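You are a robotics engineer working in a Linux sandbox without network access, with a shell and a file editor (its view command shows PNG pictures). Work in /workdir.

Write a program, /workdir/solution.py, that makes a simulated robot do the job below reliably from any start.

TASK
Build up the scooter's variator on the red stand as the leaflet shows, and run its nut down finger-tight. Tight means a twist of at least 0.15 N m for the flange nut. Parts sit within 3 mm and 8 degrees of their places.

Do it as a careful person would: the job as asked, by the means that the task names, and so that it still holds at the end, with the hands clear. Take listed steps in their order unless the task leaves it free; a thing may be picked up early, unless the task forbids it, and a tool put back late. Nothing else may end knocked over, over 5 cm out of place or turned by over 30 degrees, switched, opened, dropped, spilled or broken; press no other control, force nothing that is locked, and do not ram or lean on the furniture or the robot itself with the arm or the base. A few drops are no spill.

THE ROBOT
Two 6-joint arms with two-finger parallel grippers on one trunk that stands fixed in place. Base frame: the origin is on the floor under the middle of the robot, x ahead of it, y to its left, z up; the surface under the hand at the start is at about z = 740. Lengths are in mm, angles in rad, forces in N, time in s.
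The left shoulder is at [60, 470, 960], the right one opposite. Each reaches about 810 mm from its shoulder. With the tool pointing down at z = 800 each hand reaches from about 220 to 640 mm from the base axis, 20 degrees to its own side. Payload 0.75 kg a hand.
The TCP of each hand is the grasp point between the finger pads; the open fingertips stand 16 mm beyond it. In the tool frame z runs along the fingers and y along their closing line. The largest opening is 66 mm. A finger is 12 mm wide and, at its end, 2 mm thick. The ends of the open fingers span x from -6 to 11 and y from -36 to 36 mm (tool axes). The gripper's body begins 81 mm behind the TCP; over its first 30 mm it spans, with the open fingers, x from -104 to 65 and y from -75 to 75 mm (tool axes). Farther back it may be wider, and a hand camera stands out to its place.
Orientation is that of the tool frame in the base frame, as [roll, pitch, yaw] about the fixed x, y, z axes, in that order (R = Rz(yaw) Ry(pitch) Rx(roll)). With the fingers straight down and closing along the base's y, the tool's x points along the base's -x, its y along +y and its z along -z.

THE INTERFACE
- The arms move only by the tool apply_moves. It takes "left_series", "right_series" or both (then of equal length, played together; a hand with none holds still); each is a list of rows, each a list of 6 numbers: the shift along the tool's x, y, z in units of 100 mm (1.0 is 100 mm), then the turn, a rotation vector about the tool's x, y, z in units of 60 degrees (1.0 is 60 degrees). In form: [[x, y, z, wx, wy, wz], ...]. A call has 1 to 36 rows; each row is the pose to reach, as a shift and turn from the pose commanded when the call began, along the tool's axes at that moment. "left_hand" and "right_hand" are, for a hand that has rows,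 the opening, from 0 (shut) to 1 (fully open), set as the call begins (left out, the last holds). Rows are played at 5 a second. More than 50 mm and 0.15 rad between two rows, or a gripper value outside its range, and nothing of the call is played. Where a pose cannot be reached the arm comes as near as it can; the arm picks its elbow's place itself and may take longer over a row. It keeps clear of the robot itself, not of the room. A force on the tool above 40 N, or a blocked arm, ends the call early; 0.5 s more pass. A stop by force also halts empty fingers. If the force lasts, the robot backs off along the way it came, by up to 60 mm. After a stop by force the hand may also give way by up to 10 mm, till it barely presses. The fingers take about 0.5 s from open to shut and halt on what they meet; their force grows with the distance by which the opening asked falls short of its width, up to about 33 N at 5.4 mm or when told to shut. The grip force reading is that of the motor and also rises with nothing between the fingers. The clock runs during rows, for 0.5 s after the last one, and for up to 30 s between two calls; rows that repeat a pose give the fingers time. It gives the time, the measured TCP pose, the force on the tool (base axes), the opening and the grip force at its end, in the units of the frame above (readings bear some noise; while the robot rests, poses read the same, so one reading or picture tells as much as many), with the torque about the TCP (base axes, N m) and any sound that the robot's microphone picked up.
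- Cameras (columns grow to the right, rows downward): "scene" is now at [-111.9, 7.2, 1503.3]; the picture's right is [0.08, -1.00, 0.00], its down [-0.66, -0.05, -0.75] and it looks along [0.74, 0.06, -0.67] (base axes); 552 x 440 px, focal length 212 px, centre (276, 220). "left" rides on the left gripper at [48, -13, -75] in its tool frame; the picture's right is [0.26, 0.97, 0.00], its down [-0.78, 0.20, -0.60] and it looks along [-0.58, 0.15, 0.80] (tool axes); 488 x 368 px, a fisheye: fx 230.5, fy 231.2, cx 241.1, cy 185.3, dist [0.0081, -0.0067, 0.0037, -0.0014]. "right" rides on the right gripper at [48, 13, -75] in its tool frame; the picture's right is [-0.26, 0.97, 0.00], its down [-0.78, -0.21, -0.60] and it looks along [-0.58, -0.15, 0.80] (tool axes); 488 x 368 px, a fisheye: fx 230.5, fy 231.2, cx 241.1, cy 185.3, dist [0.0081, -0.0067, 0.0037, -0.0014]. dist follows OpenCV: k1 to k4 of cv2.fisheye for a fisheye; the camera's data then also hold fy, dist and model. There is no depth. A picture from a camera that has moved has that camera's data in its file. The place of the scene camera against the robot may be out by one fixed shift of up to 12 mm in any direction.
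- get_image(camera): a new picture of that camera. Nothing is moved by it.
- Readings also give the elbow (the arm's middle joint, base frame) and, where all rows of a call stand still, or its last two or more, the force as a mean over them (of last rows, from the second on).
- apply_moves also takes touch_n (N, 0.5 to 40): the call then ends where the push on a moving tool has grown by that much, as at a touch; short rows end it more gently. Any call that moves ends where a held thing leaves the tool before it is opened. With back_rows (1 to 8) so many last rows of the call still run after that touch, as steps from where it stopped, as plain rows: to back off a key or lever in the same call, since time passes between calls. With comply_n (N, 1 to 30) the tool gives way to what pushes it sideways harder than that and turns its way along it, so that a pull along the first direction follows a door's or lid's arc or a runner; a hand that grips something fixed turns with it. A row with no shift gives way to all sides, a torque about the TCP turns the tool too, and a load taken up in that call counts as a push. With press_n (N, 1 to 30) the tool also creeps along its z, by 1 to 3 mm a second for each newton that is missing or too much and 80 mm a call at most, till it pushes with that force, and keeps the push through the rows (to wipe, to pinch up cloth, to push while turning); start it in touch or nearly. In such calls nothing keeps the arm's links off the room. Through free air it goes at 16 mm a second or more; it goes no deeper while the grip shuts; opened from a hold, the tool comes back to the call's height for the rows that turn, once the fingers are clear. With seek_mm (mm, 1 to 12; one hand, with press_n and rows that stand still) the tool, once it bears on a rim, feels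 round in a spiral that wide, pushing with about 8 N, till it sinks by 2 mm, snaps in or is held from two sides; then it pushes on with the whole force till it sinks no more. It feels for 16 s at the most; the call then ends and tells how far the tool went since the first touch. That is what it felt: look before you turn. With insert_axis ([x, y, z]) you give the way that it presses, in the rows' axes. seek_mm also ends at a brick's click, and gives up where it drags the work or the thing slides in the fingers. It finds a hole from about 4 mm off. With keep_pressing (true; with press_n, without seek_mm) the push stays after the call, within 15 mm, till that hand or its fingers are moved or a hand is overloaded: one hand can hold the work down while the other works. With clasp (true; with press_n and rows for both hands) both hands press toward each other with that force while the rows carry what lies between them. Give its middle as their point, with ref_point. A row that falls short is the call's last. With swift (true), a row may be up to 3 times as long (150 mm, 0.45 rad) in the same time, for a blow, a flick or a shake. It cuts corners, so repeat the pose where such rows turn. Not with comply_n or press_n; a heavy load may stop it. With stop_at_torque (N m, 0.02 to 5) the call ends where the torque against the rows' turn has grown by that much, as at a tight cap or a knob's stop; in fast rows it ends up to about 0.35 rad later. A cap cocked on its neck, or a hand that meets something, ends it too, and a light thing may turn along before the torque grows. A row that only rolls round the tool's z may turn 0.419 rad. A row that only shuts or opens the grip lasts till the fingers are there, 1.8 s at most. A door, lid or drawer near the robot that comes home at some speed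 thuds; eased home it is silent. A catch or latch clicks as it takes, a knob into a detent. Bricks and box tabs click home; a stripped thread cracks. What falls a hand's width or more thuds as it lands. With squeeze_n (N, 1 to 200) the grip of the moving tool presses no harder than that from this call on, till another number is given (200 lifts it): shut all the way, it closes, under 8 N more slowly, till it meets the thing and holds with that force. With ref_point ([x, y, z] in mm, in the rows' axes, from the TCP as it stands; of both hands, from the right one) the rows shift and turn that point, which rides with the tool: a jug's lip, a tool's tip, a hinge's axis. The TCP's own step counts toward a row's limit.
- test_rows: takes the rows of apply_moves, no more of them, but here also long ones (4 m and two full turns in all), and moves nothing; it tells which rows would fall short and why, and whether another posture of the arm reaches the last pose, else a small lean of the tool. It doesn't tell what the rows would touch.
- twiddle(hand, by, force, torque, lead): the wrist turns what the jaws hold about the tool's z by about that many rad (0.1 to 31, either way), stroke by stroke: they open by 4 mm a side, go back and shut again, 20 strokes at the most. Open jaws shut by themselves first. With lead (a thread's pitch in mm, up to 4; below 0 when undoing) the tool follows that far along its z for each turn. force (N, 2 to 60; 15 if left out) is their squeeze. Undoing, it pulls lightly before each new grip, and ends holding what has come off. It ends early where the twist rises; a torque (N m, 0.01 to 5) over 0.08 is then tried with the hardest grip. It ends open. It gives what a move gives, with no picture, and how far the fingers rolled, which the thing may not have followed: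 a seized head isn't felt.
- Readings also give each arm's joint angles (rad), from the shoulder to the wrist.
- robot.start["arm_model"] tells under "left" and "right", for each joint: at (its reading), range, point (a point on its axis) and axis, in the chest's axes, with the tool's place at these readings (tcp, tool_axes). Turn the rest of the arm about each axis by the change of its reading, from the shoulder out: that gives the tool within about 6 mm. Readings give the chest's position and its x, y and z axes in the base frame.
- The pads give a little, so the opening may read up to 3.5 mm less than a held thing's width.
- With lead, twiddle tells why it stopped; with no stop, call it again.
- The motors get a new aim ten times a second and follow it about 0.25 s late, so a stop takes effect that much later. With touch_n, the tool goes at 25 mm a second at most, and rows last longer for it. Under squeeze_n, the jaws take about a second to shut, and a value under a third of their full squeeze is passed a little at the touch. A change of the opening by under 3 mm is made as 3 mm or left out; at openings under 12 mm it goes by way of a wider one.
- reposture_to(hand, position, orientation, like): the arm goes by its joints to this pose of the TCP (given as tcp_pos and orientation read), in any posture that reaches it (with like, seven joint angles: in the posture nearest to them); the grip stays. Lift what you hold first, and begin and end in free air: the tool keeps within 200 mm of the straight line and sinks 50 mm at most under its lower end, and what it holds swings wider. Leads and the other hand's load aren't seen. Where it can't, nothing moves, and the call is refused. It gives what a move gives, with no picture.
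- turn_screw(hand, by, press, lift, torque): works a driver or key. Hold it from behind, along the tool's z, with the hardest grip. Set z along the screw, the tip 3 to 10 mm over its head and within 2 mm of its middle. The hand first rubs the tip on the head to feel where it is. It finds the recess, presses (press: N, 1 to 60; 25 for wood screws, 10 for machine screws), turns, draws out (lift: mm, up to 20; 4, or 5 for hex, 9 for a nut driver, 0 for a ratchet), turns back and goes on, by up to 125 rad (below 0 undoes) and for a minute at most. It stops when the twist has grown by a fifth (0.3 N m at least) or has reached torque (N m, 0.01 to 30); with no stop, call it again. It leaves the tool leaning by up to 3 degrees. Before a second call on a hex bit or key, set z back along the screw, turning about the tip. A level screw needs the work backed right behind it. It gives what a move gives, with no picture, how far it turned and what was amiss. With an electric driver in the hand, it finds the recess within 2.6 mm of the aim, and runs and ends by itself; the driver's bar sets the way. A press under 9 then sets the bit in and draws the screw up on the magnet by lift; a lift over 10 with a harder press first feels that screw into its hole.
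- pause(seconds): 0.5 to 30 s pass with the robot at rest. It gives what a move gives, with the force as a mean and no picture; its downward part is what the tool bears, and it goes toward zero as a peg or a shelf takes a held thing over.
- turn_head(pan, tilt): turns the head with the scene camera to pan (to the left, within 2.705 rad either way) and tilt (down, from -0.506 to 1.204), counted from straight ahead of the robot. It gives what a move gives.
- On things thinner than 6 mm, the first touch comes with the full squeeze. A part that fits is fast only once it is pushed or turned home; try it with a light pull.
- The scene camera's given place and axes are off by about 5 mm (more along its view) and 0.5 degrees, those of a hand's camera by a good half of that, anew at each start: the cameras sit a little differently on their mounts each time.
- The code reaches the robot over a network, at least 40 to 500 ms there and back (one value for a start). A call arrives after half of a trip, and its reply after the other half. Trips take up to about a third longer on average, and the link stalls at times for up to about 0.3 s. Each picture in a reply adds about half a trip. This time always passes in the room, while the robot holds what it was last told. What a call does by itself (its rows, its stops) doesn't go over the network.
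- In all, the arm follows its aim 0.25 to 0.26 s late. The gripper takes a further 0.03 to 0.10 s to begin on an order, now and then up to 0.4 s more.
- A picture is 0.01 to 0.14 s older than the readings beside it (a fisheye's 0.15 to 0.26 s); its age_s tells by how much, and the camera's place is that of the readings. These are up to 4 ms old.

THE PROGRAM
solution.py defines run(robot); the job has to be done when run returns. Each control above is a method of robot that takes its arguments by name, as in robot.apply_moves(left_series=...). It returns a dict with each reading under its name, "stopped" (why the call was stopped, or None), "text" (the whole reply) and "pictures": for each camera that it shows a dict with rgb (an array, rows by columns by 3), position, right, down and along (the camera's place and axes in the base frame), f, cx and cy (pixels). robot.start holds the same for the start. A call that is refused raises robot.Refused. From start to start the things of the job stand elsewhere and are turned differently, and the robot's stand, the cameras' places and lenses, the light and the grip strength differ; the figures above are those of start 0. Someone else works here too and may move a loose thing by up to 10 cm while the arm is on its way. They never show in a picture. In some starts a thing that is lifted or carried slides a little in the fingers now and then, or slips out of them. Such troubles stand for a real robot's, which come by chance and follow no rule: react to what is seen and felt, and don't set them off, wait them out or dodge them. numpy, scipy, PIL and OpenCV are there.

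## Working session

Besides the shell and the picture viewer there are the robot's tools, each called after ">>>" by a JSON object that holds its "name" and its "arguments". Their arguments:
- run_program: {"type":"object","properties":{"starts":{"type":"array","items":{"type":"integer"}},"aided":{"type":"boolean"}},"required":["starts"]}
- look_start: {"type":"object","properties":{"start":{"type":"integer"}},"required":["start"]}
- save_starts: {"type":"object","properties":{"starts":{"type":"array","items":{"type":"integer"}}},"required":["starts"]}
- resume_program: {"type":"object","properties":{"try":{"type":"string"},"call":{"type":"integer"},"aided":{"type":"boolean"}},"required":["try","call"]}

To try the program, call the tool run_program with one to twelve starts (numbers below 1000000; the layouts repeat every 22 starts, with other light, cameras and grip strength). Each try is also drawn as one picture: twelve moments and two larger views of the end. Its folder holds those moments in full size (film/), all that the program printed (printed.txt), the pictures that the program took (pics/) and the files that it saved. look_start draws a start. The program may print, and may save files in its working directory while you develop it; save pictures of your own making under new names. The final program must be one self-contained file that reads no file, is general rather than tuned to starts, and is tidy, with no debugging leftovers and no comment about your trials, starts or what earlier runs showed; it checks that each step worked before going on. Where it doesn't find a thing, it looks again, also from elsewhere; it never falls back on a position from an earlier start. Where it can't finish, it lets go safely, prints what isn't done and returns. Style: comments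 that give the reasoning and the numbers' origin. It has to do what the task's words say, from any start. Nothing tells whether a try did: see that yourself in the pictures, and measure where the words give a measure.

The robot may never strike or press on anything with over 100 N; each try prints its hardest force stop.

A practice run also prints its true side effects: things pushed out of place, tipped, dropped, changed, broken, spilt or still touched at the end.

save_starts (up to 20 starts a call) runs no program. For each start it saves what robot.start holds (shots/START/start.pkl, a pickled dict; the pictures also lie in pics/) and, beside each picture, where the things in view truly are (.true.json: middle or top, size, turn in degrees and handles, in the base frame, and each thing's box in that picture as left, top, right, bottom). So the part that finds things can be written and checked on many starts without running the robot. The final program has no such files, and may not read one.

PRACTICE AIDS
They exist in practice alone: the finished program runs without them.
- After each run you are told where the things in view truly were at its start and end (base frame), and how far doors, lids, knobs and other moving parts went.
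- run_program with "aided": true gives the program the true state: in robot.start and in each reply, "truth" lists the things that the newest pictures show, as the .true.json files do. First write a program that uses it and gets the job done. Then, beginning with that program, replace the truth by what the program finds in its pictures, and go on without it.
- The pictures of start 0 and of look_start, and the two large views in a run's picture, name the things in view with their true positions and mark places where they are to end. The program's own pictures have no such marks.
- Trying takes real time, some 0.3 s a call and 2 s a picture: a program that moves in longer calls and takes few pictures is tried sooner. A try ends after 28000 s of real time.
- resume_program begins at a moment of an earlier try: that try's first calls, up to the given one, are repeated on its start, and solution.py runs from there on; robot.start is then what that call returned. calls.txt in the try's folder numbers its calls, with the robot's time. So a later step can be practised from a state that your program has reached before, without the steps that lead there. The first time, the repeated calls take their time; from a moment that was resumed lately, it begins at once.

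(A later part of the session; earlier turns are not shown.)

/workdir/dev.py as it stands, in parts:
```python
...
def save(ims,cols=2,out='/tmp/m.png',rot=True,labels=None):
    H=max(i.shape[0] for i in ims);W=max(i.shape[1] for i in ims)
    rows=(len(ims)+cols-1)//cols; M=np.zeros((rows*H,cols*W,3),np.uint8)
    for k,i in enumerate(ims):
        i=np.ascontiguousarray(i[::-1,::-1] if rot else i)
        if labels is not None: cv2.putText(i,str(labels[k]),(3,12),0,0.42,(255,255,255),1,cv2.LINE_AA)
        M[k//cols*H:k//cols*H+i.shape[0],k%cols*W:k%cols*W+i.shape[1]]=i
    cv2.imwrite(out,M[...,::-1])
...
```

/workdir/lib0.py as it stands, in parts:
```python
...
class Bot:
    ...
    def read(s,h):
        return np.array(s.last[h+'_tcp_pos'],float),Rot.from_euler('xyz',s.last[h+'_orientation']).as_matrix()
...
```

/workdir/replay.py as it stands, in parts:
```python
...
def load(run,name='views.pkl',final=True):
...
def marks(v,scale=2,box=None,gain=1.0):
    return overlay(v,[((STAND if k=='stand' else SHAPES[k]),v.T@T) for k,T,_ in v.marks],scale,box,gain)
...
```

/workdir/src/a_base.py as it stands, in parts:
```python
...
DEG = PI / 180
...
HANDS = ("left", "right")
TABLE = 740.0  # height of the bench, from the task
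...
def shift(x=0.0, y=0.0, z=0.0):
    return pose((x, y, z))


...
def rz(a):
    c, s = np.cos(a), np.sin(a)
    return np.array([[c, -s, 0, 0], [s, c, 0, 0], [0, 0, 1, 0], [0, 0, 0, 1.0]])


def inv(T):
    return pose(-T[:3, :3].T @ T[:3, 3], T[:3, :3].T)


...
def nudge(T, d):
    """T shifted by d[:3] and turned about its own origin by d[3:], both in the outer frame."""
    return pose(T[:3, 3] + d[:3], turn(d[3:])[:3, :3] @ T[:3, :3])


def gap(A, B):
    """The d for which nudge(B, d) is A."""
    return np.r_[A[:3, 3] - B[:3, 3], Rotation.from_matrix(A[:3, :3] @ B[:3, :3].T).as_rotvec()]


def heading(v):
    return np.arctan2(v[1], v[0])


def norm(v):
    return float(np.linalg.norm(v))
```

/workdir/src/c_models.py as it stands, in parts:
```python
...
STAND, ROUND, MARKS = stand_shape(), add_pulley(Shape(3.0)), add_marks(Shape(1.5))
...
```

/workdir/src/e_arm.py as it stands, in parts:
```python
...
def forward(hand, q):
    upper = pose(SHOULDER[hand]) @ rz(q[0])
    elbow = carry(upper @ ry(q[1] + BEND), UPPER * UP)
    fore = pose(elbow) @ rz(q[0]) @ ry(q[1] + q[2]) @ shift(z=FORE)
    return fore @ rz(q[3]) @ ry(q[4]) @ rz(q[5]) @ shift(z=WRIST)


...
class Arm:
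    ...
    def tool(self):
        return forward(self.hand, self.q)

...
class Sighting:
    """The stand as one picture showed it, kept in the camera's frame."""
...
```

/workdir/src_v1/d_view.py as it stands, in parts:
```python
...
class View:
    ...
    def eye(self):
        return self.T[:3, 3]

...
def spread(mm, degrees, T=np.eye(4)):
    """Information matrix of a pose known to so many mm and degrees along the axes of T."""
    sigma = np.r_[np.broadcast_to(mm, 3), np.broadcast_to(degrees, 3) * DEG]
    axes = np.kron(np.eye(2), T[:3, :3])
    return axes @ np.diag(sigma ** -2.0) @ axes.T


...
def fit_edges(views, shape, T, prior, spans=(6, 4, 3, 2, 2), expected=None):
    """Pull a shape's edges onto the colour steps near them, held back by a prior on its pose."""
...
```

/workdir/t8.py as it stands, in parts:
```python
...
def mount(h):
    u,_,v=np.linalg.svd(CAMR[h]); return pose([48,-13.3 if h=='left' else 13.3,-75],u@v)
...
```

```bash
cd /workdir; sed -n 26,400p runs/021_start81/printed.txt | grep -v "stand in\|at grasp\|pre-grasp\|  hold\|calibrated" | cut -c1-165
```

```text
   plate [450.1 -234.2 759.2 | z -0.16 -0.00 0.99 yaw 39.7] 0.85 0.55 [0.47, 0.6]
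   plate [450.0 -234.1 759.5 | z -0.16 -0.00 0.99 yaw -80.8] 0.85 0.55 [0.47, 0.6]
   boss [478.3 163.6 760.0 | z -0.03 -1.00 -0.05 yaw -118.9] 0.45 0.26 [0.17, 0.28]
   boss [477.4 126.7 760.0 | z 0.02 -1.00 0.09 yaw 94.6] 0.38 0.30 [0.18, 0.24, 0.31]
   boss [494.0 214.5 767.9 | z -0.02 -0.00 1.00 yaw 0.9] 0.92 0.63 [0.56, 0.72]
   boss [501.6 219.5 760.2 | z -0.81 -0.58 0.03 yaw 22.4] 0.48 0.28 [-0.01, 0.02, 0.05, 0.4]
[('plate', [450.0, -234.0, 759.0]), ('boss', [494.0, 214.0, 768.0]), ('yellow', [496.0, -117.0, 757.0]), ('yellow', [598.0, 117.0, 757.0]), ('yellow', [577.0, 303.0,
CHECKPOINT survey call 35 cpu 17
goal [350.   0.] blocking []
drag right [350.   0.] lean 25
  drag behind [-3.1  6.9 -0. ] [26.8, 13.9, -4.2] (-11.8 -5.9 0.4 | -0.1 -1.0 -2.1)
  drag behind [-10.8   9.8  -0. ] [26.7, 5.1, -3.2] (-39.1 -6.2 0.3 | -0.4 -1.2 -3.0)
  drag behind [-4.   1.5  0. ] [24.2, 4.9, -1.9] (-80.8 4.6 -0.2 | -0.3 -1.2 -2.9)
right arm stopped: stopped in row 6 (right hand): the held thing left the tool; the commanded pose is now the measured one
  drag behind [  7.7 -12.8   0. ] [-2.0, -3.9, -0.3] (-127.4 21.3 -3.1 | -0.3 -0.2 -0.7)
goal [350.   0.] blocking []
drag right [350.   0.] lean 15
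  drag behind [-5.1  5.4 -0. ] [25.3, 13.5, -4.9] (-9.9 -5.3 0.1 | -0.2 -1.1 -2.0)
  drag behind [-4.3  3.3 -0. ] [24.1, 9.5, -4.0] (-45.7 -2.9 0.1 | -0.1 -1.2 -2.2)
  drag behind [-1.1 -0.3  0. ] [22.3, 9.8, -5.8] (-83.9 1.0 -0.2 | -0.1 -1.2 -2.2)
  drag behind [-1.2  0.1  0. ] [22.8, 7.9, -5.8] (-95.8 0.7 -0.1 | -0.3 -1.1 -2.4)
  examine 18 [('boss', '0.69', '[495.1 214.8 766.4 | z -0.00 0.01 1.00 yaw 0.9]'), ('boss', '0.29', '[494.0 216.0 759.3 | z 0.95 -0.28 -0.11 yaw -20.2]')]
  examine 19 [('boss', '0.72', '[495.5 214.8 765.9 | z 0.01 0.02 1.00 yaw 0.8]'), ('boss', '0.22', '[508.5 202.2 759.7 | z 0.16 -0.99 0.04 yaw 95.5]')]
plan boss cost 1 ('left', 22, 'lean 1', 34, True)
  feel (0, 0) over (0.4 0.2 72.1 | -0.1 0.1 -0.4) then (0.9 0.8 61.3 | -0.1 -0.2 0.2) top 69.4 [3.3, -2.8, 4.3]
  down (0.8 0.4 4.8 | -0.1 -0.2 0.1) [-0.1, 3.5, 3.1]
  seat boss 0.70 0.71 84 [-0.3 -1.2 31.8 | z 0.00 0.02 1.00 yaw 60.0] (-1.2 -0.4 -1.2 | -0.4 1.1 0.0)
CHECKPOINT boss1 call 94 cpu 22
  examine 25 [('roller', '0.59', '[447.2 192.2 758.7 | z 0.43 -0.90 -0.02 yaw -81.3]'), ('roller', '0.50', '[447.9 192.0 757.3 | z 0.69 0.31 0.66 yaw -156.9]')]
  examine 26 [('roller', '0.61', '[447.1 192.2 759.2 | z 0.37 -0.93 0.01 yaw 135.7]'), ('roller', '0.46', '[447.0 192.2 758.5 | z -0.96 -0.26 0.05 yaw 5.1]')]
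plan roller cost 12 ('left', 15, 'lean 0', 27, True)
  down (0.4 -1.1 4.0 | -0.0 -0.4 -0.0) [2.6, -3.8, 3.7]
  seat roller 0.52 0.63 172 [-29.4 -17.8 42.7 | z 0.46 -0.88 0.13 yaw 27.8] (-0.6 1.7 0.7 | -7.4 -2.2 -0.0)
  seat roller 0.70 0.75 366 [-30.5 -17.7 41.3 | z 0.50 -0.86 0.04 yaw 30.1] (-1.6 0.3 0.1 | -2.5 0.1 -0.0)
CHECKPOINT roller1 call 122 cpu 26
  examine 34 [('nut', '0.61', '[500.0 -117.6 752.7 | z -0.00 0.51 0.86 yaw -149.7]'), ('roller', '0.45', '[497.0 -120.0 759.5 | z -1.00 -0.01 0.02 yaw 0.8]')]
  examine 35 [('nut', '0.52', '[501.7 -115.4 750.9 | z 0.01 0.51 0.86 yaw -150.7]'), ('roller', '0.37', '[501.9 -116.5 753.5 | z -0.04 0.64 0.77 yaw -79.1]')]
  examine 36 [('roller', '0.65', '[561.4 -230.2 759.1 | z -0.39 -0.92 0.03 yaw 67.6]'), ('roller', '0.39', '[561.6 -229.9 758.5 | z -0.99 0.17 0.01 yaw 34.4]')]
plan roller cost 16 ('right', 15, 'lean 2', 27, True)
  down (0.0 -0.0 3.3 | 0.1 0.0 -0.1) [1.2, 2.9, 4.1]
  seat roller 0.72 0.79 161 [29.4 -16.2 41.1 | z 0.51 0.86 0.03 yaw 149.5] (0.2 0.1 0.7 | -1.9 -0.5 -0.0)
CHECKPOINT roller2 call 146 cpu 30
  examine 42 [('roller', '0.76', '[577.5 303.3 760.1 | z -0.75 -0.66 -0.02 yaw -137.5]'), ('roller', '0.40', '[577.9 303.6 759.2 | z 0.78 -0.62 -0.01 yaw -1.0]')]
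plan roller cost 13 ('left', 15, 'lean 1', 27, True)
  down (-1.1 -0.6 4.3 | -0.1 0.2 0.1) [1.4, -2.8, 3.7]
  seat roller 0.73 0.79 162 [0.6 -35.0 41.7 | z 1.00 -0.01 0.08 yaw 89.5] (-1.3 0.7 0.6 | -4.7 -0.5 0.0)
CHECKPOINT roller3 call 167 cpu 32
  examine 48 [('roller', '0.90', '[594.4 118.7 760.6 | z -0.96 -0.28 -0.02 yaw -166.9]'), ('roller', '0.51', '[595.1 118.9 759.3 | z 0.44 -0.90 0.01 yaw 59.8]')]
plan roller cost 28 ('left', 15, 'lean 30', 27, True)
  down (0.8 -1.3 3.2 | -0.1 -0.2 0.1) [-7.7, 9.6, 2.8]
  seat roller 0.71 0.80 163 [-30.6 17.3 41.2 | z -0.50 -0.86 -0.07 yaw -27.5] (-1.4 -0.6 0.3 | 3.5 2.2 -0.0)
CHECKPOINT roller4 call 190 cpu 33
  examine 54 [('roller', '0.66', '[641.5 -284.6 759.7 | z -0.55 -0.84 0.03 yaw 61.8]'), ('roller', '0.48', '[641.8 -284.1 759.1 | z 0.91 -0.41 -0.02 yaw -13.0]')]
  examine 55 [('roller', '0.56', '[643.6 -284.1 758.4 | z -0.52 -0.85 0.01 yaw 63.2]'), ('roller', '0.35', '[642.0 -284.0 758.4 | z 0.89 -0.44 -0.07 yaw -22.8]')]
plan roller cost 26 ('right', 15, 'lean 15', 27, True)
  down (1.0 1.2 8.0 | 0.2 -0.1 0.1) [-1.0, -0.8, 9.2]
  seat roller 0.37 0.41 186 [29.8 16.1 42.8 | z -0.56 0.81 -0.16 yaw -143.2] (-0.7 1.7 -0.9 | 7.8 6.6 0.1)
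  seat roller 0.37 0.46 362 [29.9 16.1 41.8 | z -0.52 0.79 -0.32 yaw -141.7] (-0.4 0.7 -1.0 | 17.0 8.2 0.0)
a roller does not sit well
CHECKPOINT roller4 call 221 cpu 37
  examine 63 [('roller', '0.69', '[370.1 -26.5 782.3 | z 0.45 0.26 0.85 yaw -166.3]'), ('roller', '0.51', '[369.1 -30.1 788.3 | z 0.67 -0.74 0.06 yaw 130.8]')]
  examine 64 [('roller', '0.56', '[370.0 -26.5 782.3 | z 0.44 0.28 0.85 yaw -165.7]'), ('roller', '0.39', '[368.3 -29.5 788.0 | z -0.73 -0.68 -0.03 yaw -123.4]')]
plan roller cost 133 ('right', 20, 'lean 34', 32, False)
   press 2 (-0.6 -0.1 -4.9 | 0.1 -0.2 0.1) [1.3, -0.3, 5.6]
  laid [318.3 -282.8 751.0 | z 0.86 0.51 0.01 yaw 120.4] foot 741.0 lean 19
  examine 68 [('roller', '0.76', '[322.4 -281.0 751.3 | z -0.87 -0.49 0.01 yaw 37.0]'), ('roller', '0.29', '[323.1 -282.2 750.4 | z -1.00 -0.00 0.00 yaw 84.7]')]
plan roller cost 14 ('right', 15, 'lean 1', 27, True)
  down (0.3 0.2 7.9 | 0.0 -0.1 -0.2) [-0.2, -1.5, 16.9]
  seat roller 0.38 0.45 182 [29.9 16.1 42.0 | z 0.46 -0.88 0.15 yaw 27.6] (0.3 1.0 1.0 | -8.8 -2.4 -0.0)
  seat roller 0.37 0.42 337 [29.4 16.9 38.8 | z 0.48 -0.87 0.14 yaw 28.8] (0.3 -2.2 0.0 | -8.0 -1.2 0.0)
a roller does not sit well
CHECKPOINT roller4 call 274 cpu 47
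  examine 76 [('roller', '0.62', '[368.7 -27.6 783.4 | z 0.56 0.29 0.78 yaw -149.0]'), ('roller', '0.38', '[361.6 -33.1 787.0 | z 0.78 0.51 0.36 yaw -142.7]')]
  examine 77 [('roller', '0.48', '[370.7 -25.7 782.9 | z 0.48 0.17 0.86 yaw -174.6]'), ('nut', '0.35', '[372.1 -23.8 780.9 | z 0.40 0.16 0.90 yaw 158.1]')]
plan roller cost 135 ('right', 20, 'lean 34', 27, False)
right arm stopped: stopped in row 2 (right hand): the force on the tool passed its limit at 40 N (the readings are from after the stop); the commanded pose is now th
   press 2 (1.4 1.6 -0.5 | 0.4 -0.6 0.2) [5.1, 2.5, -2.6]
  laid [323.9 -281.7 753.4 | z 0.86 0.50 0.02 yaw 120.1] foot 743.3 lean 18
  examine 81 [('roller', '0.76', '[327.7 -281.8 752.7 | z 0.87 0.49 0.02 yaw 119.3]'), ('roller', '0.29', '[330.9 -279.8 747.8 | z 0.00 -0.01 1.00 yaw 0.2]')]
plan roller cost 15 ('right', 15, 'lean 1', 27, True)
  down (-0.4 0.4 6.4 | 0.1 0.0 -0.2) [-0.8, 0.8, 9.0]
  seat roller 0.65 0.84 161 [29.4 17.7 41.5 | z -0.51 0.86 0.04 yaw -149.1] (-0.6 0.5 0.6 | -2.2 0.9 0.0)
CHECKPOINT roller5 call 318 cpu 56
  examine 87 [('roller', '0.78', '[642.7 -146.0 759.8 | z 0.31 -0.95 0.01 yaw 144.9]'), ('roller', '0.37', '[649.8 -141.9 748.7 | z -0.85 -0.38 0.37 yaw 3.1]')]
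  examine 88 [('roller', '0.72', '[644.0 -145.6 759.3 | z 0.29 -0.96 0.04 yaw 117.5]'), ('nut', '0.31', '[645.3 -141.0 754.6 | z -0.40 -0.62 0.68 yaw 37.9]')]
plan roller cost 33 ('right', 15, 'lean 30', 27, True)
  down (-0.7 -0.5 5.4 | -0.0 0.0 0.2) [-3.3, -3.5, 7.5]
  seat roller 0.58 0.66 176 [0.6 33.7 40.9 | z 1.00 -0.02 0.03 yaw 88.0] (0.1 -0.1 0.6 | -1.1 -1.7 0.0)
CHECKPOINT roller6 call 341 cpu 60
  seat roller 0.74 0.79 160 [-30.5 -17.4 42.5 | z 0.50 -0.86 -0.03 yaw 30.3] (-1.4 1.5 -0.2 | 2.0 0.3 0.0)
  seat roller 0.74 0.79 163 [28.9 -16.3 42.4 | z 0.50 0.86 0.01 yaw 149.8] (0.6 1.4 0.3 | -0.7 -0.2 0.0)
  seat roller 0.68 0.75 140 [0.5 -34.9 41.9 | z 1.00 0.01 0.05 yaw 90.8] (-1.2 0.9 0.5 | -3.0 0.8 0.0)
  seat roller 0.64 0.73 159 [-30.5 17.2 42.0 | z -0.52 -0.85 -0.06 yaw -29.4] (-1.6 0.2 0.4 | 3.3 0.6 0.0)
  seat roller 0.79 0.86 161 [29.1 17.7 42.1 | z -0.50 0.86 0.03 yaw -149.9] (-0.3 1.1 0.8 | -1.8 0.1 -0.0)
  seat roller 0.72 0.78 158 [0.9 33.4 42.0 | z 1.00 -0.02 0.07 yaw 86.4] (-0.8 0.7 0.9 | -2.7 -3.1 -0.0)
  examine 96 [('plate', '0.85', '[450.1 -232.6 759.4 | z -0.16 0.00 0.99 yaw 39.7]'), ('plate', '0.67', '[450.1 -232.5 759.5 | z -0.16 0.00 0.99 yaw -20.9]')]
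  examine 97 [('plate', '0.81', '[451.0 -232.2 757.6 | z -0.17 -0.02 0.99 yaw 39.9]'), ('plate', '0.62', '[451.0 -232.1 757.5 | z -0.17 -0.02 0.99 yaw 99.5]')]
plan plate cost 6 ('right', 30, 'lean 10', 42, True)
  feel (0, 0) over (0.1 -0.0 33.0 | -0.3 -0.2 0.3) then (0.5 0.7 30.3 | 0.2 -0.1 -0.1) top 30.5 [5.1, 6.9, 15.7]
  feel (0, 0) over (-0.1 -0.2 34.1 | 0.1 0.1 -0.3) then (-1.3 -1.7 18.6 | -0.4 0.5 -0.2) top 30.5 [-2.7, -3.5, 0.5]
  down (-1.5 -1.5 1.0 | -0.3 0.3 0.0) [1.0, 2.2, 10.0]
  seat plate 0.81 0.88 731 [0.0 0.7 60.2 | z -0.00 0.01 1.00 yaw -120.0] (-0.6 -0.3 1.2 | 0.5 -0.5 -0.0)
CHECKPOINT plate1 call 384 cpu 66
  examine 105 [('slide', '0.81', '[474.0 353.1 748.2 | z 0.03 0.00 -1.00 yaw -147.5]'), ('slide', '0.64', '[474.0 353.1 748.2 | z 0.03 0.00 -1.00 yaw 32.4]')]
plan slide cost 216 ('left', 12, 'lean 34', 19, False)
   press 2 (-0.5 1.0 -4.4 | 0.4 0.0 -0.1) [-4.1, 7.6, 10.0]
  laid [335.2 223.8 749.4 | z 0.64 0.77 -0.00 yaw -40.0] foot 739.4 lean 56
  examine 109 [('slide', '0.86', '[334.6 222.1 750.2 | z 0.66 0.75 0.00 yaw -41.3]'), ('slide', '0.70', '[334.5 222.1 750.4 | z 0.66 0.75 0.00 yaw 138.6]')]
plan slide cost 94 ('left', 12, 'lean 35', 24, False)
   press 2 (0.4 -0.1 -4.1 | 0.2 -0.2 -0.0) [-2.8, 8.5, 7.0]
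  laid [335.0 224.2 748.7 | z -0.01 -0.00 1.00 yaw -39.8] foot 739.4 lean 58
  examine 113 [('slide', '0.89', '[334.7 222.3 748.4 | z -0.01 0.01 1.00 yaw -41.3]'), ('slide', '0.35', '[333.5 222.9 750.0 | z -0.65 -0.76 -0.00 yaw -40.9]')]
plan slide cost 3 ('left', 20, 'lean 1', 32, True)
  feel (0, 0) over (0.1 -0.3 13.6 | 0.0 0.2 -0.1) then (0.3 0.9 0.5 | 0.3 0.2 -0.0) top 9.0 [-0.6, 0.6, 3.5]
   press 10 (0.4 -1.4 -3.9 | -0.3 -0.2 0.0) [0.5, -1.5, 11.8]
  down (0.7 -0.5 -3.4 | -0.0 -0.1 -0.0) [0.5, -1.5, 11.8]
  seat slide 0.73 0.88 165 [-24.0 43.8 56.4 | z -0.10 -0.01 1.00 yaw 119.9] (-0.1 -1.1 -0.9 | -5.0 2.5 -0.0)
CHECKPOINT slide1 call 443 cpu 71
  examine 119 [('slide', '0.90', '[537.4 272.0 758.3 | z -0.02 0.00 1.00 yaw -17.5]'), ('slide', '0.48', '[537.2 272.0 758.9 | z 0.01 -0.02 -1.00 yaw -18.2]')]
plan slide cost 4 ('left', 20, 'lean 1', 32, True)
  feel (0, 0) over (0.5 -0.4 12.9 | -0.1 -0.0 0.0) then (0.7 -0.9 2.3 | 0.1 0.2 0.0) top 9.0 [0.3, -1.5, 2.5]
   press 10 (0.5 -1.3 -4.3 | -0.4 -0.1 0.3) [-3.7, 5.1, 13.9]
  down (1.2 -2.2 -2.0 | -0.3 0.1 0.4) [-3.7, 5.1, 13.9]
  seat slide 0.74 0.87 228 [-24.5 -42.5 56.8 | z 0.01 -0.00 1.00 yaw -120.2] (-0.9 0.0 -0.5 | -0.5 -0.1 -0.2)
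CHECKPOINT slide2 call 466 cpu 72
  examine 125 [('slide', '0.83', '[647.5 160.6 756.9 | z -0.01 0.00 1.00 yaw 88.4]'), ('slide', '0.47', '[646.3 161.3 758.0 | z 0.99 -0.09 -0.07 yaw 84.7]')]
  examine 126 [('slide', '0.75', '[646.1 161.3 758.8 | z -0.00 0.01 1.00 yaw 88.1]'), ('slide', '0.58', '[650.4 162.9 754.9 | z -0.02 0.02 1.00 yaw 87.0]')]
plan slide cost 87 ('left', 12, 'lean 25', 24, False)
   press 2 (-1.1 0.6 -4.5 | 0.1 0.1 0.1) [-0.9, 1.4, 10.1]
  laid [335.3 270.2 749.2 | z -0.00 0.00 1.00 yaw -120.0] foot 739.9 lean 22
  examine 130 [('slide', '0.94', '[335.3 269.2 748.5 | z -0.00 0.01 1.00 yaw -119.4]'), ('slide', '0.82', '[335.3 269.3 748.6 | z -0.00 -0.00 1.00 yaw 61.1]')]
plan slide cost 12 ('left', 20, 'lean 5', 32, True)
  feel (0, 0) over (-0.8 1.7 11.0 | 0.6 0.3 0.0) then (2.6 1.0 4.0 | 0.2 0.0 0.2) top 9.0 [-6.7, 11.8, 6.8]
   press 6 (-0.5 -1.6 -8.3 | -0.2 -0.0 -0.1) [5.5, -10.2, 16.0]
  coaxed [ 2.2 -0.6 -4.3]
   press 10 (0.4 0.0 -0.0 | -0.1 -0.1 -0.0) [3.2, -4.4, 12.3]
  down (2.6 -0.6 -4.3 | -0.1 -0.1 0.1) [3.2, -4.4, 12.3]
  seat slide 0.70 0.80 189 [50.4 0.3 57.4 | z -0.04 0.01 1.00 yaw 2.3] (0.4 0.3 0.1 | -0.7 -2.1 2.3)
CHECKPOINT slide3 call 511 cpu 80
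  seat slide 0.81 0.95 184 [-25.3 43.4 57.1 | z -0.00 -0.03 1.00 yaw 120.6] (0.2 0.2 -0.2 | -0.8 -1.2 0.6)
  seat slide 0.77 0.89 127 [-24.4 -43.3 57.5 | z -0.01 0.02 1.00 yaw -119.4] (-0.3 0.6 0.2 | 0.9 -0.7 0.6)
  seat slide 0.81 0.93 192 [50.3 0.3 57.1 | z -0.00 0.00 1.00 yaw 3.0] (0.3 0.3 -0.2 | -0.2 -0.2 3.0)
  examine 138 [('nut', '0.69', '[500.4 -117.2 752.1 | z -0.01 0.51 0.86 yaw -149.5]'), ('roller', '0.44', '[497.6 -119.4 759.0 | z -1.00 0.00 0.03 yaw -15.2]')]
  examine 139 [('nut', '0.46', '[499.9 -117.5 753.3 | z -0.01 0.52 0.86 yaw -149.5]'), ('roller', '0.34', '[501.4 -115.9 751.1 | z 0.00 -1.00 0.05 yaw 91.2]')]
plan nut cost 80 ('right', 19, 'lean 2', 31, False)
   press 2 (0.3 0.2 -0.2 | -0.0 0.0 0.1) [-4.7, -3.9, 8.0]
  laid [337.2 -268.4 750.2 | z -0.01 -0.01 1.00 yaw -20.1] foot 743.6 lean 29
  examine 143 [('nut', '0.77', '[338.0 -268.9 747.4 | z -0.02 -0.01 1.00 yaw 41.3]'), ('roller', '0.43', '[338.3 -269.3 749.4 | z -0.71 -0.70 -0.01 yaw -158.2]')]
plan nut cost 1 ('right', 19, 'lean 1', 31, True)
  feel (0, 0) over (-0.4 -0.8 19.3 | -0.2 0.2 -0.0) then (-1.4 0.1 9.6 | 0.1 0.0 0.0) top 17.5 [0.9, 2.8, 9.9]
  nut 0.72 [-0.4 0.3 80.6 | z -0.01 0.02 1.00 yaw 159.4]
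  stroke q5 2.87 w 18.1 [-0.43, 0.31, 0.08] False
  nut 0.68 [-0.2 0.0 79.1 | z -0.02 0.02 1.00 yaw 161.3]
  stroke q5 2.88 w 18.1 [0.21, -0.04, 0.05] False
  nut 0.66 [-0.4 0.1 78.4 | z -0.01 0.02 1.00 yaw 160.6]
  stroke q5 2.87 w 18.1 [-0.19, 0.04, 0.04] False
  nut 0.67 [-0.4 0.2 77.3 | z -0.01 0.02 1.00 yaw 161.3]
  stroke q5 2.87 w 18.1 [0.0, 0.06, 0.06] False
  nut 0.71 [-0.2 0.0 76.0 | z -0.00 0.02 1.00 yaw 159.9]
  stroke q5 2.87 w 18.1 [-0.12, 0.05, 0.07] False
  nut 0.74 [-0.4 0.2 75.1 | z -0.01 0.01 1.00 yaw 161.2]
  stroke q5 2.86 w 18.1 [-0.08, 0.08, 0.04] False
  nut 0.67 [-0.4 0.3 74.3 | z -0.01 0.01 1.00 yaw 161.6]
right arm stopped: stopped in row 15 (right hand): the torque grew by the amount asked; the commanded pose is now the measured one
  stroke q5 1.73 w 18.1 [0.27, -0.18, -0.15] True
  nut 0.43 [-0.5 -0.4 73.6 | z -0.01 -0.01 1.00 yaw -133.1]
right arm stopped: stopped in row 5 (right hand): the torque grew by the amount asked; the commanded pose is now the measured one
  stroke q5 -2.42 w 18.1 [0.06, -0.06, -0.07] True
  nut 0.56 [-0.1 0.6 73.5 | z 0.00 0.00 1.00 yaw 104.9]
the variator is built and its nut is tight
```

```bash
cd /workdir; awk '/examine 54/{f=1} /CHECKPOINT roller5/{f=0} f' runs/021_start81/printed.txt | grep "hold\|stand in\|pre-g\|at grasp" | cut -c1-120; cat > t33.py <<'E'
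exec(open('/workdir/replay.py').read())
arms,V=load('021_start81')
for i in 58,59,63,71,72,76,84:
    print(i,[ (t['name'],t['centre'],t.get('tilt')) for t in (V[i].truth or []) if t['name'] in('roller weight','variator pulley') and t['centre'][0]<420 and abs(t['centre'][1])<80])
save([marks(V[i],2)[120:620,200:800] for i in (58,59,63,71,72,84)],cols=3,labels=(58,59,63,71,72,84))
E
python3 t33.py
```

```text
  pre-grasp 56 0.76 (-3.0 0.4 1.1 | -0.6 0.4 -2.3)
  at grasp (1.2 -1.3 2.4 | 0.2 0.2 -0.2)
  hold 57 w 13.8 0.64 0.69 57 (-0.5 0.0 0.6 | -1.1 2.8 -0.3)
  hold 58 w 13.8 0.69 0.74 58 (0.1 0.1 -0.4 | -0.1 -0.0 -0.1)
  stand in 58 right 0.78 473 (1.5 0.6 0.3 | 0.2 -0.1 0.2)
  stand in 59 right 0.82 469 (-1.8 -1.5 0.1 | 0.0 -0.1 0.1)
  stand in 60 right 0.88 653 (1.6 -0.1 0.2 | -0.2 -0.2 -0.0)
  stand in 61 right 0.83 463 (-2.5 1.2 0.1 | -0.1 -0.1 0.0)
  stand in 62 right 0.83 672 (1.8 1.6 0.3 | 0.0 -0.1 -0.0)
  pre-grasp 65 0.61 (0.2 0.3 0.5 | -0.4 0.2 1.0)
  at grasp (-5.1 1.0 -9.3 | 0.1 -0.8 -0.9)
  hold 66 w 18.6 0.71 0.77 58 (1.3 -0.3 -0.5 | -0.1 3.7 0.1)
  hold 67 w 18.6 0.84 0.88 58 (1.0 0.2 -2.7 | -0.1 1.7 0.4)
  pre-grasp 69 0.79 (2.7 1.7 -0.4 | 0.4 -0.7 -0.4)
  at grasp (-0.4 0.2 0.2 | 0.1 -0.1 -0.1)
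  hold 70 w 13.8 0.72 0.77 57 (1.4 0.0 2.2 | -1.9 0.6 0.4)
  hold 71 w 13.8 0.75 0.79 57 (0.5 0.2 -0.8 | -0.0 1.7 0.8)
  stand in 71 right 0.74 444 (1.5 0.1 0.6 | 0.2 -0.1 0.1)
  stand in 72 right 0.86 464 (-1.8 -2.1 0.5 | -0.1 -0.1 0.0)
  stand in 73 right 0.88 663 (1.5 -0.1 0.4 | -0.2 -0.2 -0.0)
  stand in 74 right 0.82 444 (-2.6 1.2 0.1 | -0.1 -0.1 0.0)
  stand in 75 right 0.83 667 (1.7 1.3 0.3 | 0.0 -0.1 -0.1)
  pre-grasp 78 0.57 (0.1 -0.4 -0.5 | -0.5 -0.0 2.9)
  at grasp (-5.6 -0.4 -5.8 | 0.2 -0.4 0.6)
  hold 79 w 18.6 0.53 0.58 77 (0.0 -0.2 -0.4 | -0.0 0.3 0.0)
  hold 80 w 18.6 0.76 0.78 59 (1.5 0.2 -2.8 | -0.4 5.1 1.0)
  pre-grasp 82 0.71 (3.6 1.8 -0.8 | 0.9 -1.7 -1.1)
  at grasp (-0.7 0.4 0.7 | -0.1 -0.2 -0.2)
  hold 83 w 13.8 0.70 0.74 53 (-0.8 -0.0 1.1 | -1.0 0.3 -1.1)
  hold 84 w 13.8 0.64 0.67 54 (0.0 -0.2 0.1 | 0.5 -0.0 0.1)
  stand in 84 right 0.78 451 (1.4 -0.2 0.7 | 0.2 -0.1 0.1)
  stand in 85 right 0.86 468 (-2.0 -2.1 0.2 | -0.0 -0.1 0.0)
  stand in 86 right 0.86 651 (1.3 -0.5 0.1 | -0.1 -0.2 -0.0)
58 [('variator pulley', [354.0, 4.0, 781.0], 0), ('roller weight', [337.0, 35.0, 781.0], 5), ('roller weight', [371.0, 35.0, 781.0], 8), ('roller weight', [338.0, -25.0, 781.0], 67), ('roller weight', [319.0, 4.0, 781.0], 7), ('roller weight', [371.0, -22.0, 813.0], 19)]
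59 [('variator pulley', [354.0, 4.0, 781.0], 0), ('roller weight', [337.0, 35.0, 781.0], 5), ('roller weight', [371.0, 35.0, 781.0], 8), ('roller weight', [338.0, -25.0, 781.0], 67), ('roller weight', [319.0, 4.0, 781.0], 7), ('roller weight', [370.0, -26.0, 782.0], 54)]
63 [('variator pulley', [354.0, 4.0, 781.0], 0), ('roller weight', [337.0, 35.0, 781.0], 5), ('roller weight', [371.0, 35.0, 781.0], 8), ('roller weight', [338.0, -25.0, 781.0], 67), ('roller weight', [319.0, 4.0, 781.0], 7), ('roller weight', [370.0, -26.0, 782.0], 54)]
71 [('variator pulley', [354.0, 4.0, 781.0], 0), ('roller weight', [337.0, 35.0, 781.0], 5), ('roller weight', [372.0, 35.0, 781.0], 8), ('roller weight', [338.0, -25.0, 781.0], 67), ('roller weight', [320.0, 4.0, 781.0], 7), ('roller weight', [369.0, -29.0, 795.0], 25)]
72 [('variator pulley', [354.0, 4.0, 781.0], 0), ('roller weight', [337.0, 35.0, 781.0], 5), ('roller weight', [372.0, 35.0, 781.0], 8), ('roller weight', [338.0, -25.0, 781.0], 67), ('roller weight', [320.0, 4.0, 781.0], 7), ('roller weight', [370.0, -26.0, 782.0], 53)]
76 [('variator pulley', [354.0, 4.0, 781.0], 0), ('roller weight', [337.0, 35.0, 781.0], 5), ('roller weight', [372.0, 35.0, 781.0], 8), ('roller weight', [338.0, -25.0, 781.0], 67), ('roller weight', [320.0, 4.0, 781.0], 7), ('roller weight', [370.0, -26.0, 782.0], 53)]
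84 [('variator pulley', [354.0, 4.0, 781.0], 0), ('roller weight', [337.0, 35.0, 781.0], 5), ('roller weight', [372.0, 35.0, 781.0], 8), ('roller weight', [338.0, -25.0, 781.0], 67), ('roller weight', [320.0, 4.0, 781.0], 7), ('roller weight', [371.0, -28.0, 804.0], 8)]
```

View /tmp/m.png

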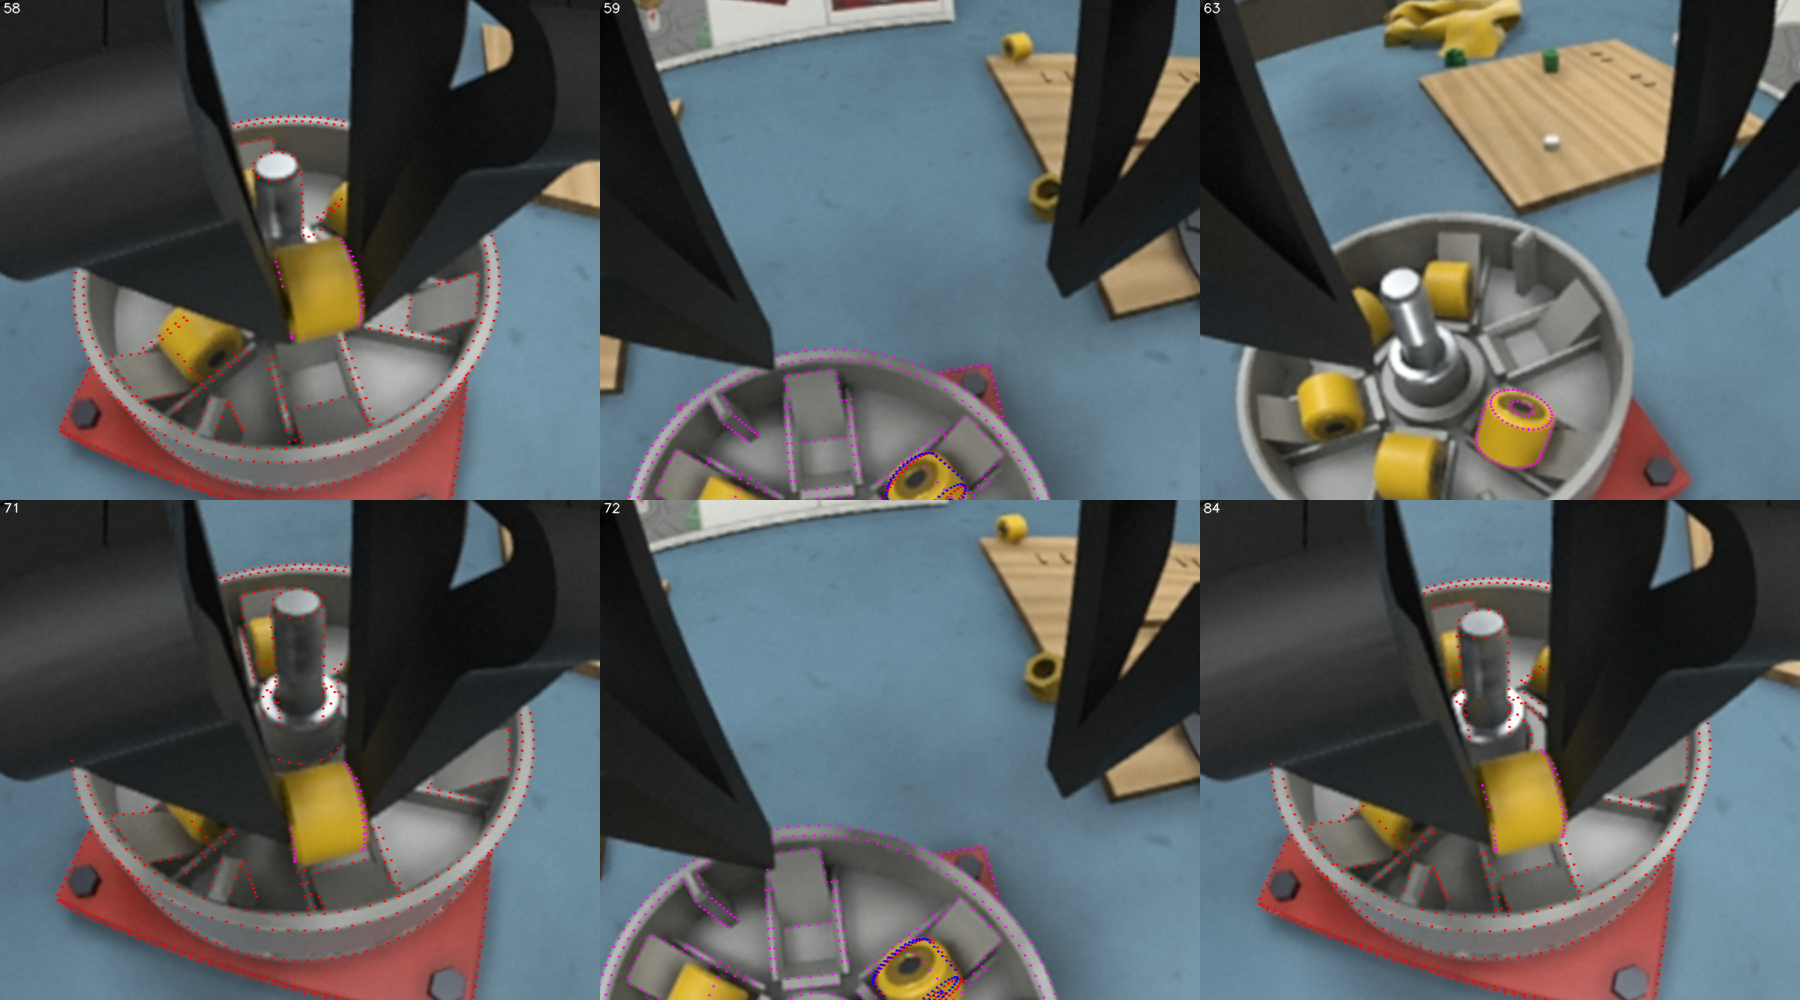

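```bash
cd /workdir; cat > t33.py <<'E'
exec(open('/workdir/replay.py').read())
NAME={'boss':'steel boss','plate':'ramp plate','roller':'roller weight','slide':'slide piece','nut':'flange nut'}
for run in sys.argv[1:]:
  arms,V=load(run)
  for v in V:
    m={k:T for k,T,l in v.marks if l.startswith('hold') or k=='stand'}
    if len(m)==2:
        k=[k for k in m if k!='stand'][0]
        S=v.T0@m['stand']; P=v.T0@m[k]
        st=[t for t in v.truth if t['name']=='variator pulley'][0]
        c=np.array(st['centre'],float)-[0,0,41]
        ts=[np.array(t['centre'],float) for t in v.truth if t['name']==NAME[k]]
        if not ts: continue
        t=min(ts,key=lambda t:norm(t-P[:3,3]))
        e=(P[:3,3]-S[:3,3])-(t-c)
        print(v.index,v.arm.hand,k,'q',v.read,'true rel',t-c,'err tool',e@v.tool[:3,:3],'stand err',S[:3,3]-c,'part err',P[:3,3]-t)
E
python3 t33.py 021_start81 021_start67; grep "calibrated\|fingers" runs/021_start81/printed.txt
```

```text
22 left boss q [-1.01  0.81  0.93 -0.01  1.4  -0.05] true rel [ -2.   0. 110.] err tool [ 0.25 -0.32 -0.3 ] stand err [-1.37 -0.13  0.05] part err [-1.76 -0.07  0.36]
29 left roller q [-1.02  0.74  1.26  0.01  1.15 -0.05] true rel [-19.  30.  67.] err tool [0.22 0.01 0.1 ] stand err [-1.2   0.17  0.6 ] part err [-1.3   0.37  0.51]
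39 right roller q [ 1.    0.78  1.17  0.02  1.23 -0.03] true rel [-16. -28.  72.] err tool [-0.87 -0.4   1.94] stand err [ 0.01 -1.45  0.77] part err [ 0.86 -1.02 -1.18]
45 left roller q [-1.07  0.79  1.15  0.03  1.19 -1.18] true rel [-33.   0.  70.] err tool [-0.18  0.44  0.77] stand err [ 0.11 -0.29  0.38] part err [ 0.29  0.16 -0.39]
51 left roller q [-0.98  0.78  1.15  0.05  1.19  1.  ] true rel [18. 26. 73.] err tool [ 0.59 -1.18 -1.44] stand err [-1.03  1.03  0.46] part err [-1.83  2.11  1.89]
58 right roller q [ 0.92  0.79  1.13  0.12  1.17 -1.22] true rel [ 17. -26.  73.] err tool [-0.01  0.44 -1.44] stand err [0.79 0.83 0.27] part err [0.42 0.54 1.7 ]
71 right roller q [ 0.94  0.82  1.13  0.07  1.18 -1.18] true rel [ 15. -33.  55.] err tool [ 0.45  1.13 -1.01] stand err [1.08 1.23 0.59] part err [0.33 0.28 1.59]
84 right roller q [ 0.93  0.82  1.11  0.07  1.2  -1.18] true rel [ 17. -32.  64.] err tool [0.32 0.07 0.26] stand err [1.15 1.1  0.74] part err [1.25 0.8  0.49]
91 right roller q [0.96 0.97 0.81 0.03 1.35 0.94] true rel [34.  3. 68.] err tool [ 0.62  0.71 -2.65] stand err [-1.91 -0.67  0.2 ] part err [-2.66  0.09  2.8 ]
100 right plate q [ 0.99  0.87  0.91  0.07  1.37 -1.14] true rel [ 0.  0. 86.] err tool [-0.18  0.87 -1.01] stand err [1.02 0.76 0.34] part err [0.18 0.49 1.35]
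101 right plate q [ 0.98  0.86  0.9   0.09  1.38 -1.18] true rel [ 3.  2. 98.] err tool [ 0.7   0.57 -1.72] stand err [ 0.85  0.88 -0.25] part err [ 0.75 -0.03  1.45]
102 right plate q [ 0.98  0.86  1.01  0.09  1.24 -1.18] true rel [ 1.  0. 65.] err tool [-0.15  0.4  -1.04] stand err [1.25 0.82 0.3 ] part err [0.82 0.7  1.34]
116 left slide q [-0.92  0.87  0.98 -0.    1.3  -1.53] true rel [41. 25. 73.] err tool [-0.79  0.09  0.2 ] stand err [-0.62  0.2   0.32] part err [0.   0.68 0.1 ]
122 left slide q [-1.08  0.66  1.37  0.05  1.08  2.5 ] true rel [-42.  23.  77.] err tool [-0.14 -0.79 -0.67] stand err [-1.26  0.7  -0.71] part err [-1.    1.46 -0.04]
133 left slide q [-1.06  0.98  0.77 -0.01  1.32  0.4 ] true rel [ -4. -47.  72.] err tool [-0.71  1.26  0.81] stand err [-2.31  0.82  0.25] part err [-1.02  0.09 -0.5 ]
146 right nut q [0.98 0.85 0.94 0.09 1.35 0.41] true rel [-1.  1. 92.] err tool [-0.1  -0.05 -1.51] stand err [-1.72 -1.28  0.17] part err [-1.59 -1.27  1.69]
107 left boss q [-1.04  0.8   0.95  0.05  1.41 -0.13] true rel [ -2.   0. 109.] err tool [-0.58  1.57  1.99] stand err [-0.6  -4.85  0.31] part err [ 0.99 -4.35 -1.69]
118 left roller q [-1.04  0.74  1.27  0.07  1.17  0.14] true rel [-16.  36.  63.] err tool [ 0.72  0.65 -1.44] stand err [-0.76 -5.16  1.06] part err [-0.42 -4.29  2.52]
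125 right roller q [1.05 0.72 1.27 0.01 1.14 0.2 ] true rel [-21. -28.  72.] err tool [-0.9   0.05  0.63] stand err [-1.07 -3.37  0.39] part err [-0.55 -2.63 -0.24]
131 left roller q [-1.06  0.82  1.1  -0.01  1.29 -0.9 ] true rel [-33.   5.  69.] err tool [-0.3   0.88 -0.95] stand err [-1.3  -4.91  1.2 ] part err [-0.8  -4.1   2.12]
137 left roller q [-1.05  0.84  1.06  0.22  1.31  1.14] true rel [20. 27. 69.] err tool [ 0.29  0.62 -0.45] stand err [-0.17 -5.58  1.3 ] part err [ 0.45 -5.8   1.8 ]
149 right roller q [ 0.99  0.85  1.04  0.03  1.22 -1.99] true rel [ 29. -10.  66.] err tool [ 1.14  0.02 -0.62] stand err [-2.32 -4.57  0.29] part err [-1.19 -4.73  0.92]
159 right roller q [0.97 0.79 1.15 0.04 1.23 2.22] true rel [ 12. -31.  70.] err tool [-1.29 -0.63  1.06] stand err [-0.51 -4.9  -0.18] part err [-0.66 -6.36 -1.19]
168 right plate q [ 1.05  0.82  0.99  0.02  1.33 -0.6 ] true rel [-3.  0. 92.] err tool [ 0.39 -0.48 -0.96] stand err [-1.76 -3.44  0.01] part err [-1.24 -3.75  0.97]
169 right plate q [ 1.05  0.86  1.    0.01  1.29 -0.6 ] true rel [-1.  0. 70.] err tool [ 0.54 -0.65 -1.05] stand err [-1.64 -3.28  0.44] part err [-0.94 -3.71  1.51]
175 left slide q [-1.07  0.68  1.31  0.05  1.19 -0.41] true rel [-40.  32.  76.] err tool [-1.33  0.72  0.49] stand err [-0.63 -4.38  0.04] part err [ 0.85 -4.62 -0.48]
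191 left slide q [-0.94  0.88  0.94  0.03  1.34 -1.33] true rel [44. 19. 73.] err tool [-0.77 -0.8  -0.48] stand err [-1.65 -4.86  0.31] part err [-0.63 -5.3   0.77]
left fingers [-1.2  4.2 -0.5  0.   0.1  0.2] [np.float32(1.0), np.float32(0.98), np.float32(1.0), np.float32(1.0)]
right fingers [-3.   1.3 -0.4  0.1  0.2 -0.2] [np.float32(0.99), np.float32(1.0), np.float32(1.0), np.float32(0.99)]
calibrated [ 0.5  0.1 -0.1 -1.   0.5  5.7  2.3 -0.2  0.3 -6.2  0.2  5. ] rms 2.15 6
calibrated [ 0.5  0.  -0.1 -1.   0.6  5.3  1.8 -0.1  0.1 -4.5  0.2  3.4] rms 1.01 10
calibrated [ 0.6 -0.   0.1 -1.   0.6  5.4  1.9  0.2 -0.4 -4.5  0.3  3.5] rms 0.9 12
calibrated [ 0.6 -0.   0.1 -1.   0.6  5.4  1.8  0.2 -0.4 -4.5  0.2  3.4] rms 0.87 14
```

```bash
cd /workdir; cat > t34.py <<'E'
exec(open('/workdir/replay.py').read())
for run,lo,hi in ('021_start81',17,104),('021_start67',103,171):
  arms,V=load(run); S=[]
  for v in V[lo:hi]:
    m=[T for k,T,l in v.marks if k=='stand']
    if m and not v.held:
        seats=[]
        fit=fit_edges([v],STAND,v.T@m[0],spread(3,1.5),(3,2,2))
        if fit.agree>0.55 and fit.count>300: S.append(Sighting(v,fit,0))
  print(run,len(S),[sum(s.arm.hand==h for s in S) for h in HANDS])
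  A=[arms[h] for h in HANDS]; T0=V[hi-1].T@[T for k,T,l in V[hi-1].marks if k=='stand'][0]
  for label,fs in ('none',[1e-3]*6),('shift',[2,2,1e-3,1e-3,1e-3,1e-3]),('turn',[1e-3,1e-3,1e-3,1,1,1e-3]),('both',[2,2,2,1,1,1]):
    sig=np.r_[np.tile([0.5,0.4,0.4,1.8,0.8,3.0],2)*DEG,np.tile(np.array(fs)*[1,1,1,DEG,DEG,DEG],2)]
    def mis(x):
        rows=[x[:24]/sig]; St=shift(x[24],x[25],TABLE)@rz(x[26])
        for s in S:
            i=A.index(s.arm); eye=forward(s.arm.hand,s.read+x[6*i:6*i+6])@s.arm.mount@nudge(np.eye(4),x[12+6*i:18+6*i])
            rows.append(s.whiten@gap(inv(eye)@St,s.seen))
        return np.concatenate(rows)
    x=least_squares(mis,np.r_[A[0].offset,A[1].offset,np.zeros(12),T0[0,3],T0[1,3],heading(T0[:,0])],loss='soft_l1',x_scale='jac').x
    print(label,'rms %.2f'%np.sqrt(np.mean(mis(x)[24:]**2)),x[:12]/DEG,x[12:24]/np.tile([1,1,1,DEG,DEG,DEG],2))
E
python3 t34.py
```

```text
021_start81 27 [12, 15]
none rms 1.03 [ 0.51 -0.1   0.19 -0.93  0.48  6.46  1.81  0.1  -0.15 -4.3   0.15  4.68] [ 0.  0.  0. -0.  0.  0.  0.  0.  0. -0.  0.  0.]
shift rms 0.39 [ 0.47 -0.01  0.08 -0.89  0.46  5.11  1.67  0.25 -0.29 -4.27  0.15  3.2 ] [ 1.01  0.32  0.   -0.    0.    0.    1.79  0.67  0.   -0.    0.    0.  ]
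turn rms 0.70 [ 0.53 -0.05  0.12 -1.01  0.5   5.82  1.83  0.21 -0.3  -4.45  0.25  4.13] [ 0.    0.    0.   -0.06  0.19 -0.    0.    0.    0.   -0.14  0.39 -0.  ]
both rms 0.38 [ 0.49 -0.04  0.09 -0.93  0.49  5.    1.69  0.24 -0.29 -4.28  0.16  3.23] [ 0.89  0.1   0.18 -0.02  0.    0.13  1.7   0.59  0.03 -0.01  0.05 -0.03]
021_start67 16 [8, 8]
none rms 0.76 [ 0.71 -0.07  0.16 -3.14 -0.95  0.8  -0.23  0.09  0.32 -1.55  0.82 -3.51] [-0.  0.  0. -0. -0. -0. -0. -0. -0.  0.  0.  0.]
shift rms 0.46 [ 0.71 -0.03  0.14 -3.19 -0.97  1.25 -0.22 -0.04  0.35 -1.57  0.93 -3.06] [-0.75  0.28  0.   -0.    0.    0.   -0.5  -1.24 -0.   -0.    0.    0.  ]
turn rms 0.63 [ 0.73 -0.05  0.17 -3.1  -0.91  0.93 -0.26  0.04  0.33 -1.52  0.74 -3.38] [-0.   -0.   -0.   -0.1  -0.13  0.   -0.   -0.   -0.    0.21 -0.05  0.  ]
both rms 0.40 [ 0.72 -0.08  0.16 -3.26 -0.89  0.94 -0.15 -0.03  0.35 -1.63  0.93 -3.01] [-0.77 -0.3   0.16 -0.13 -0.08  0.26 -0.84 -1.19 -0.11 -0.01  0.12  0.01]
```

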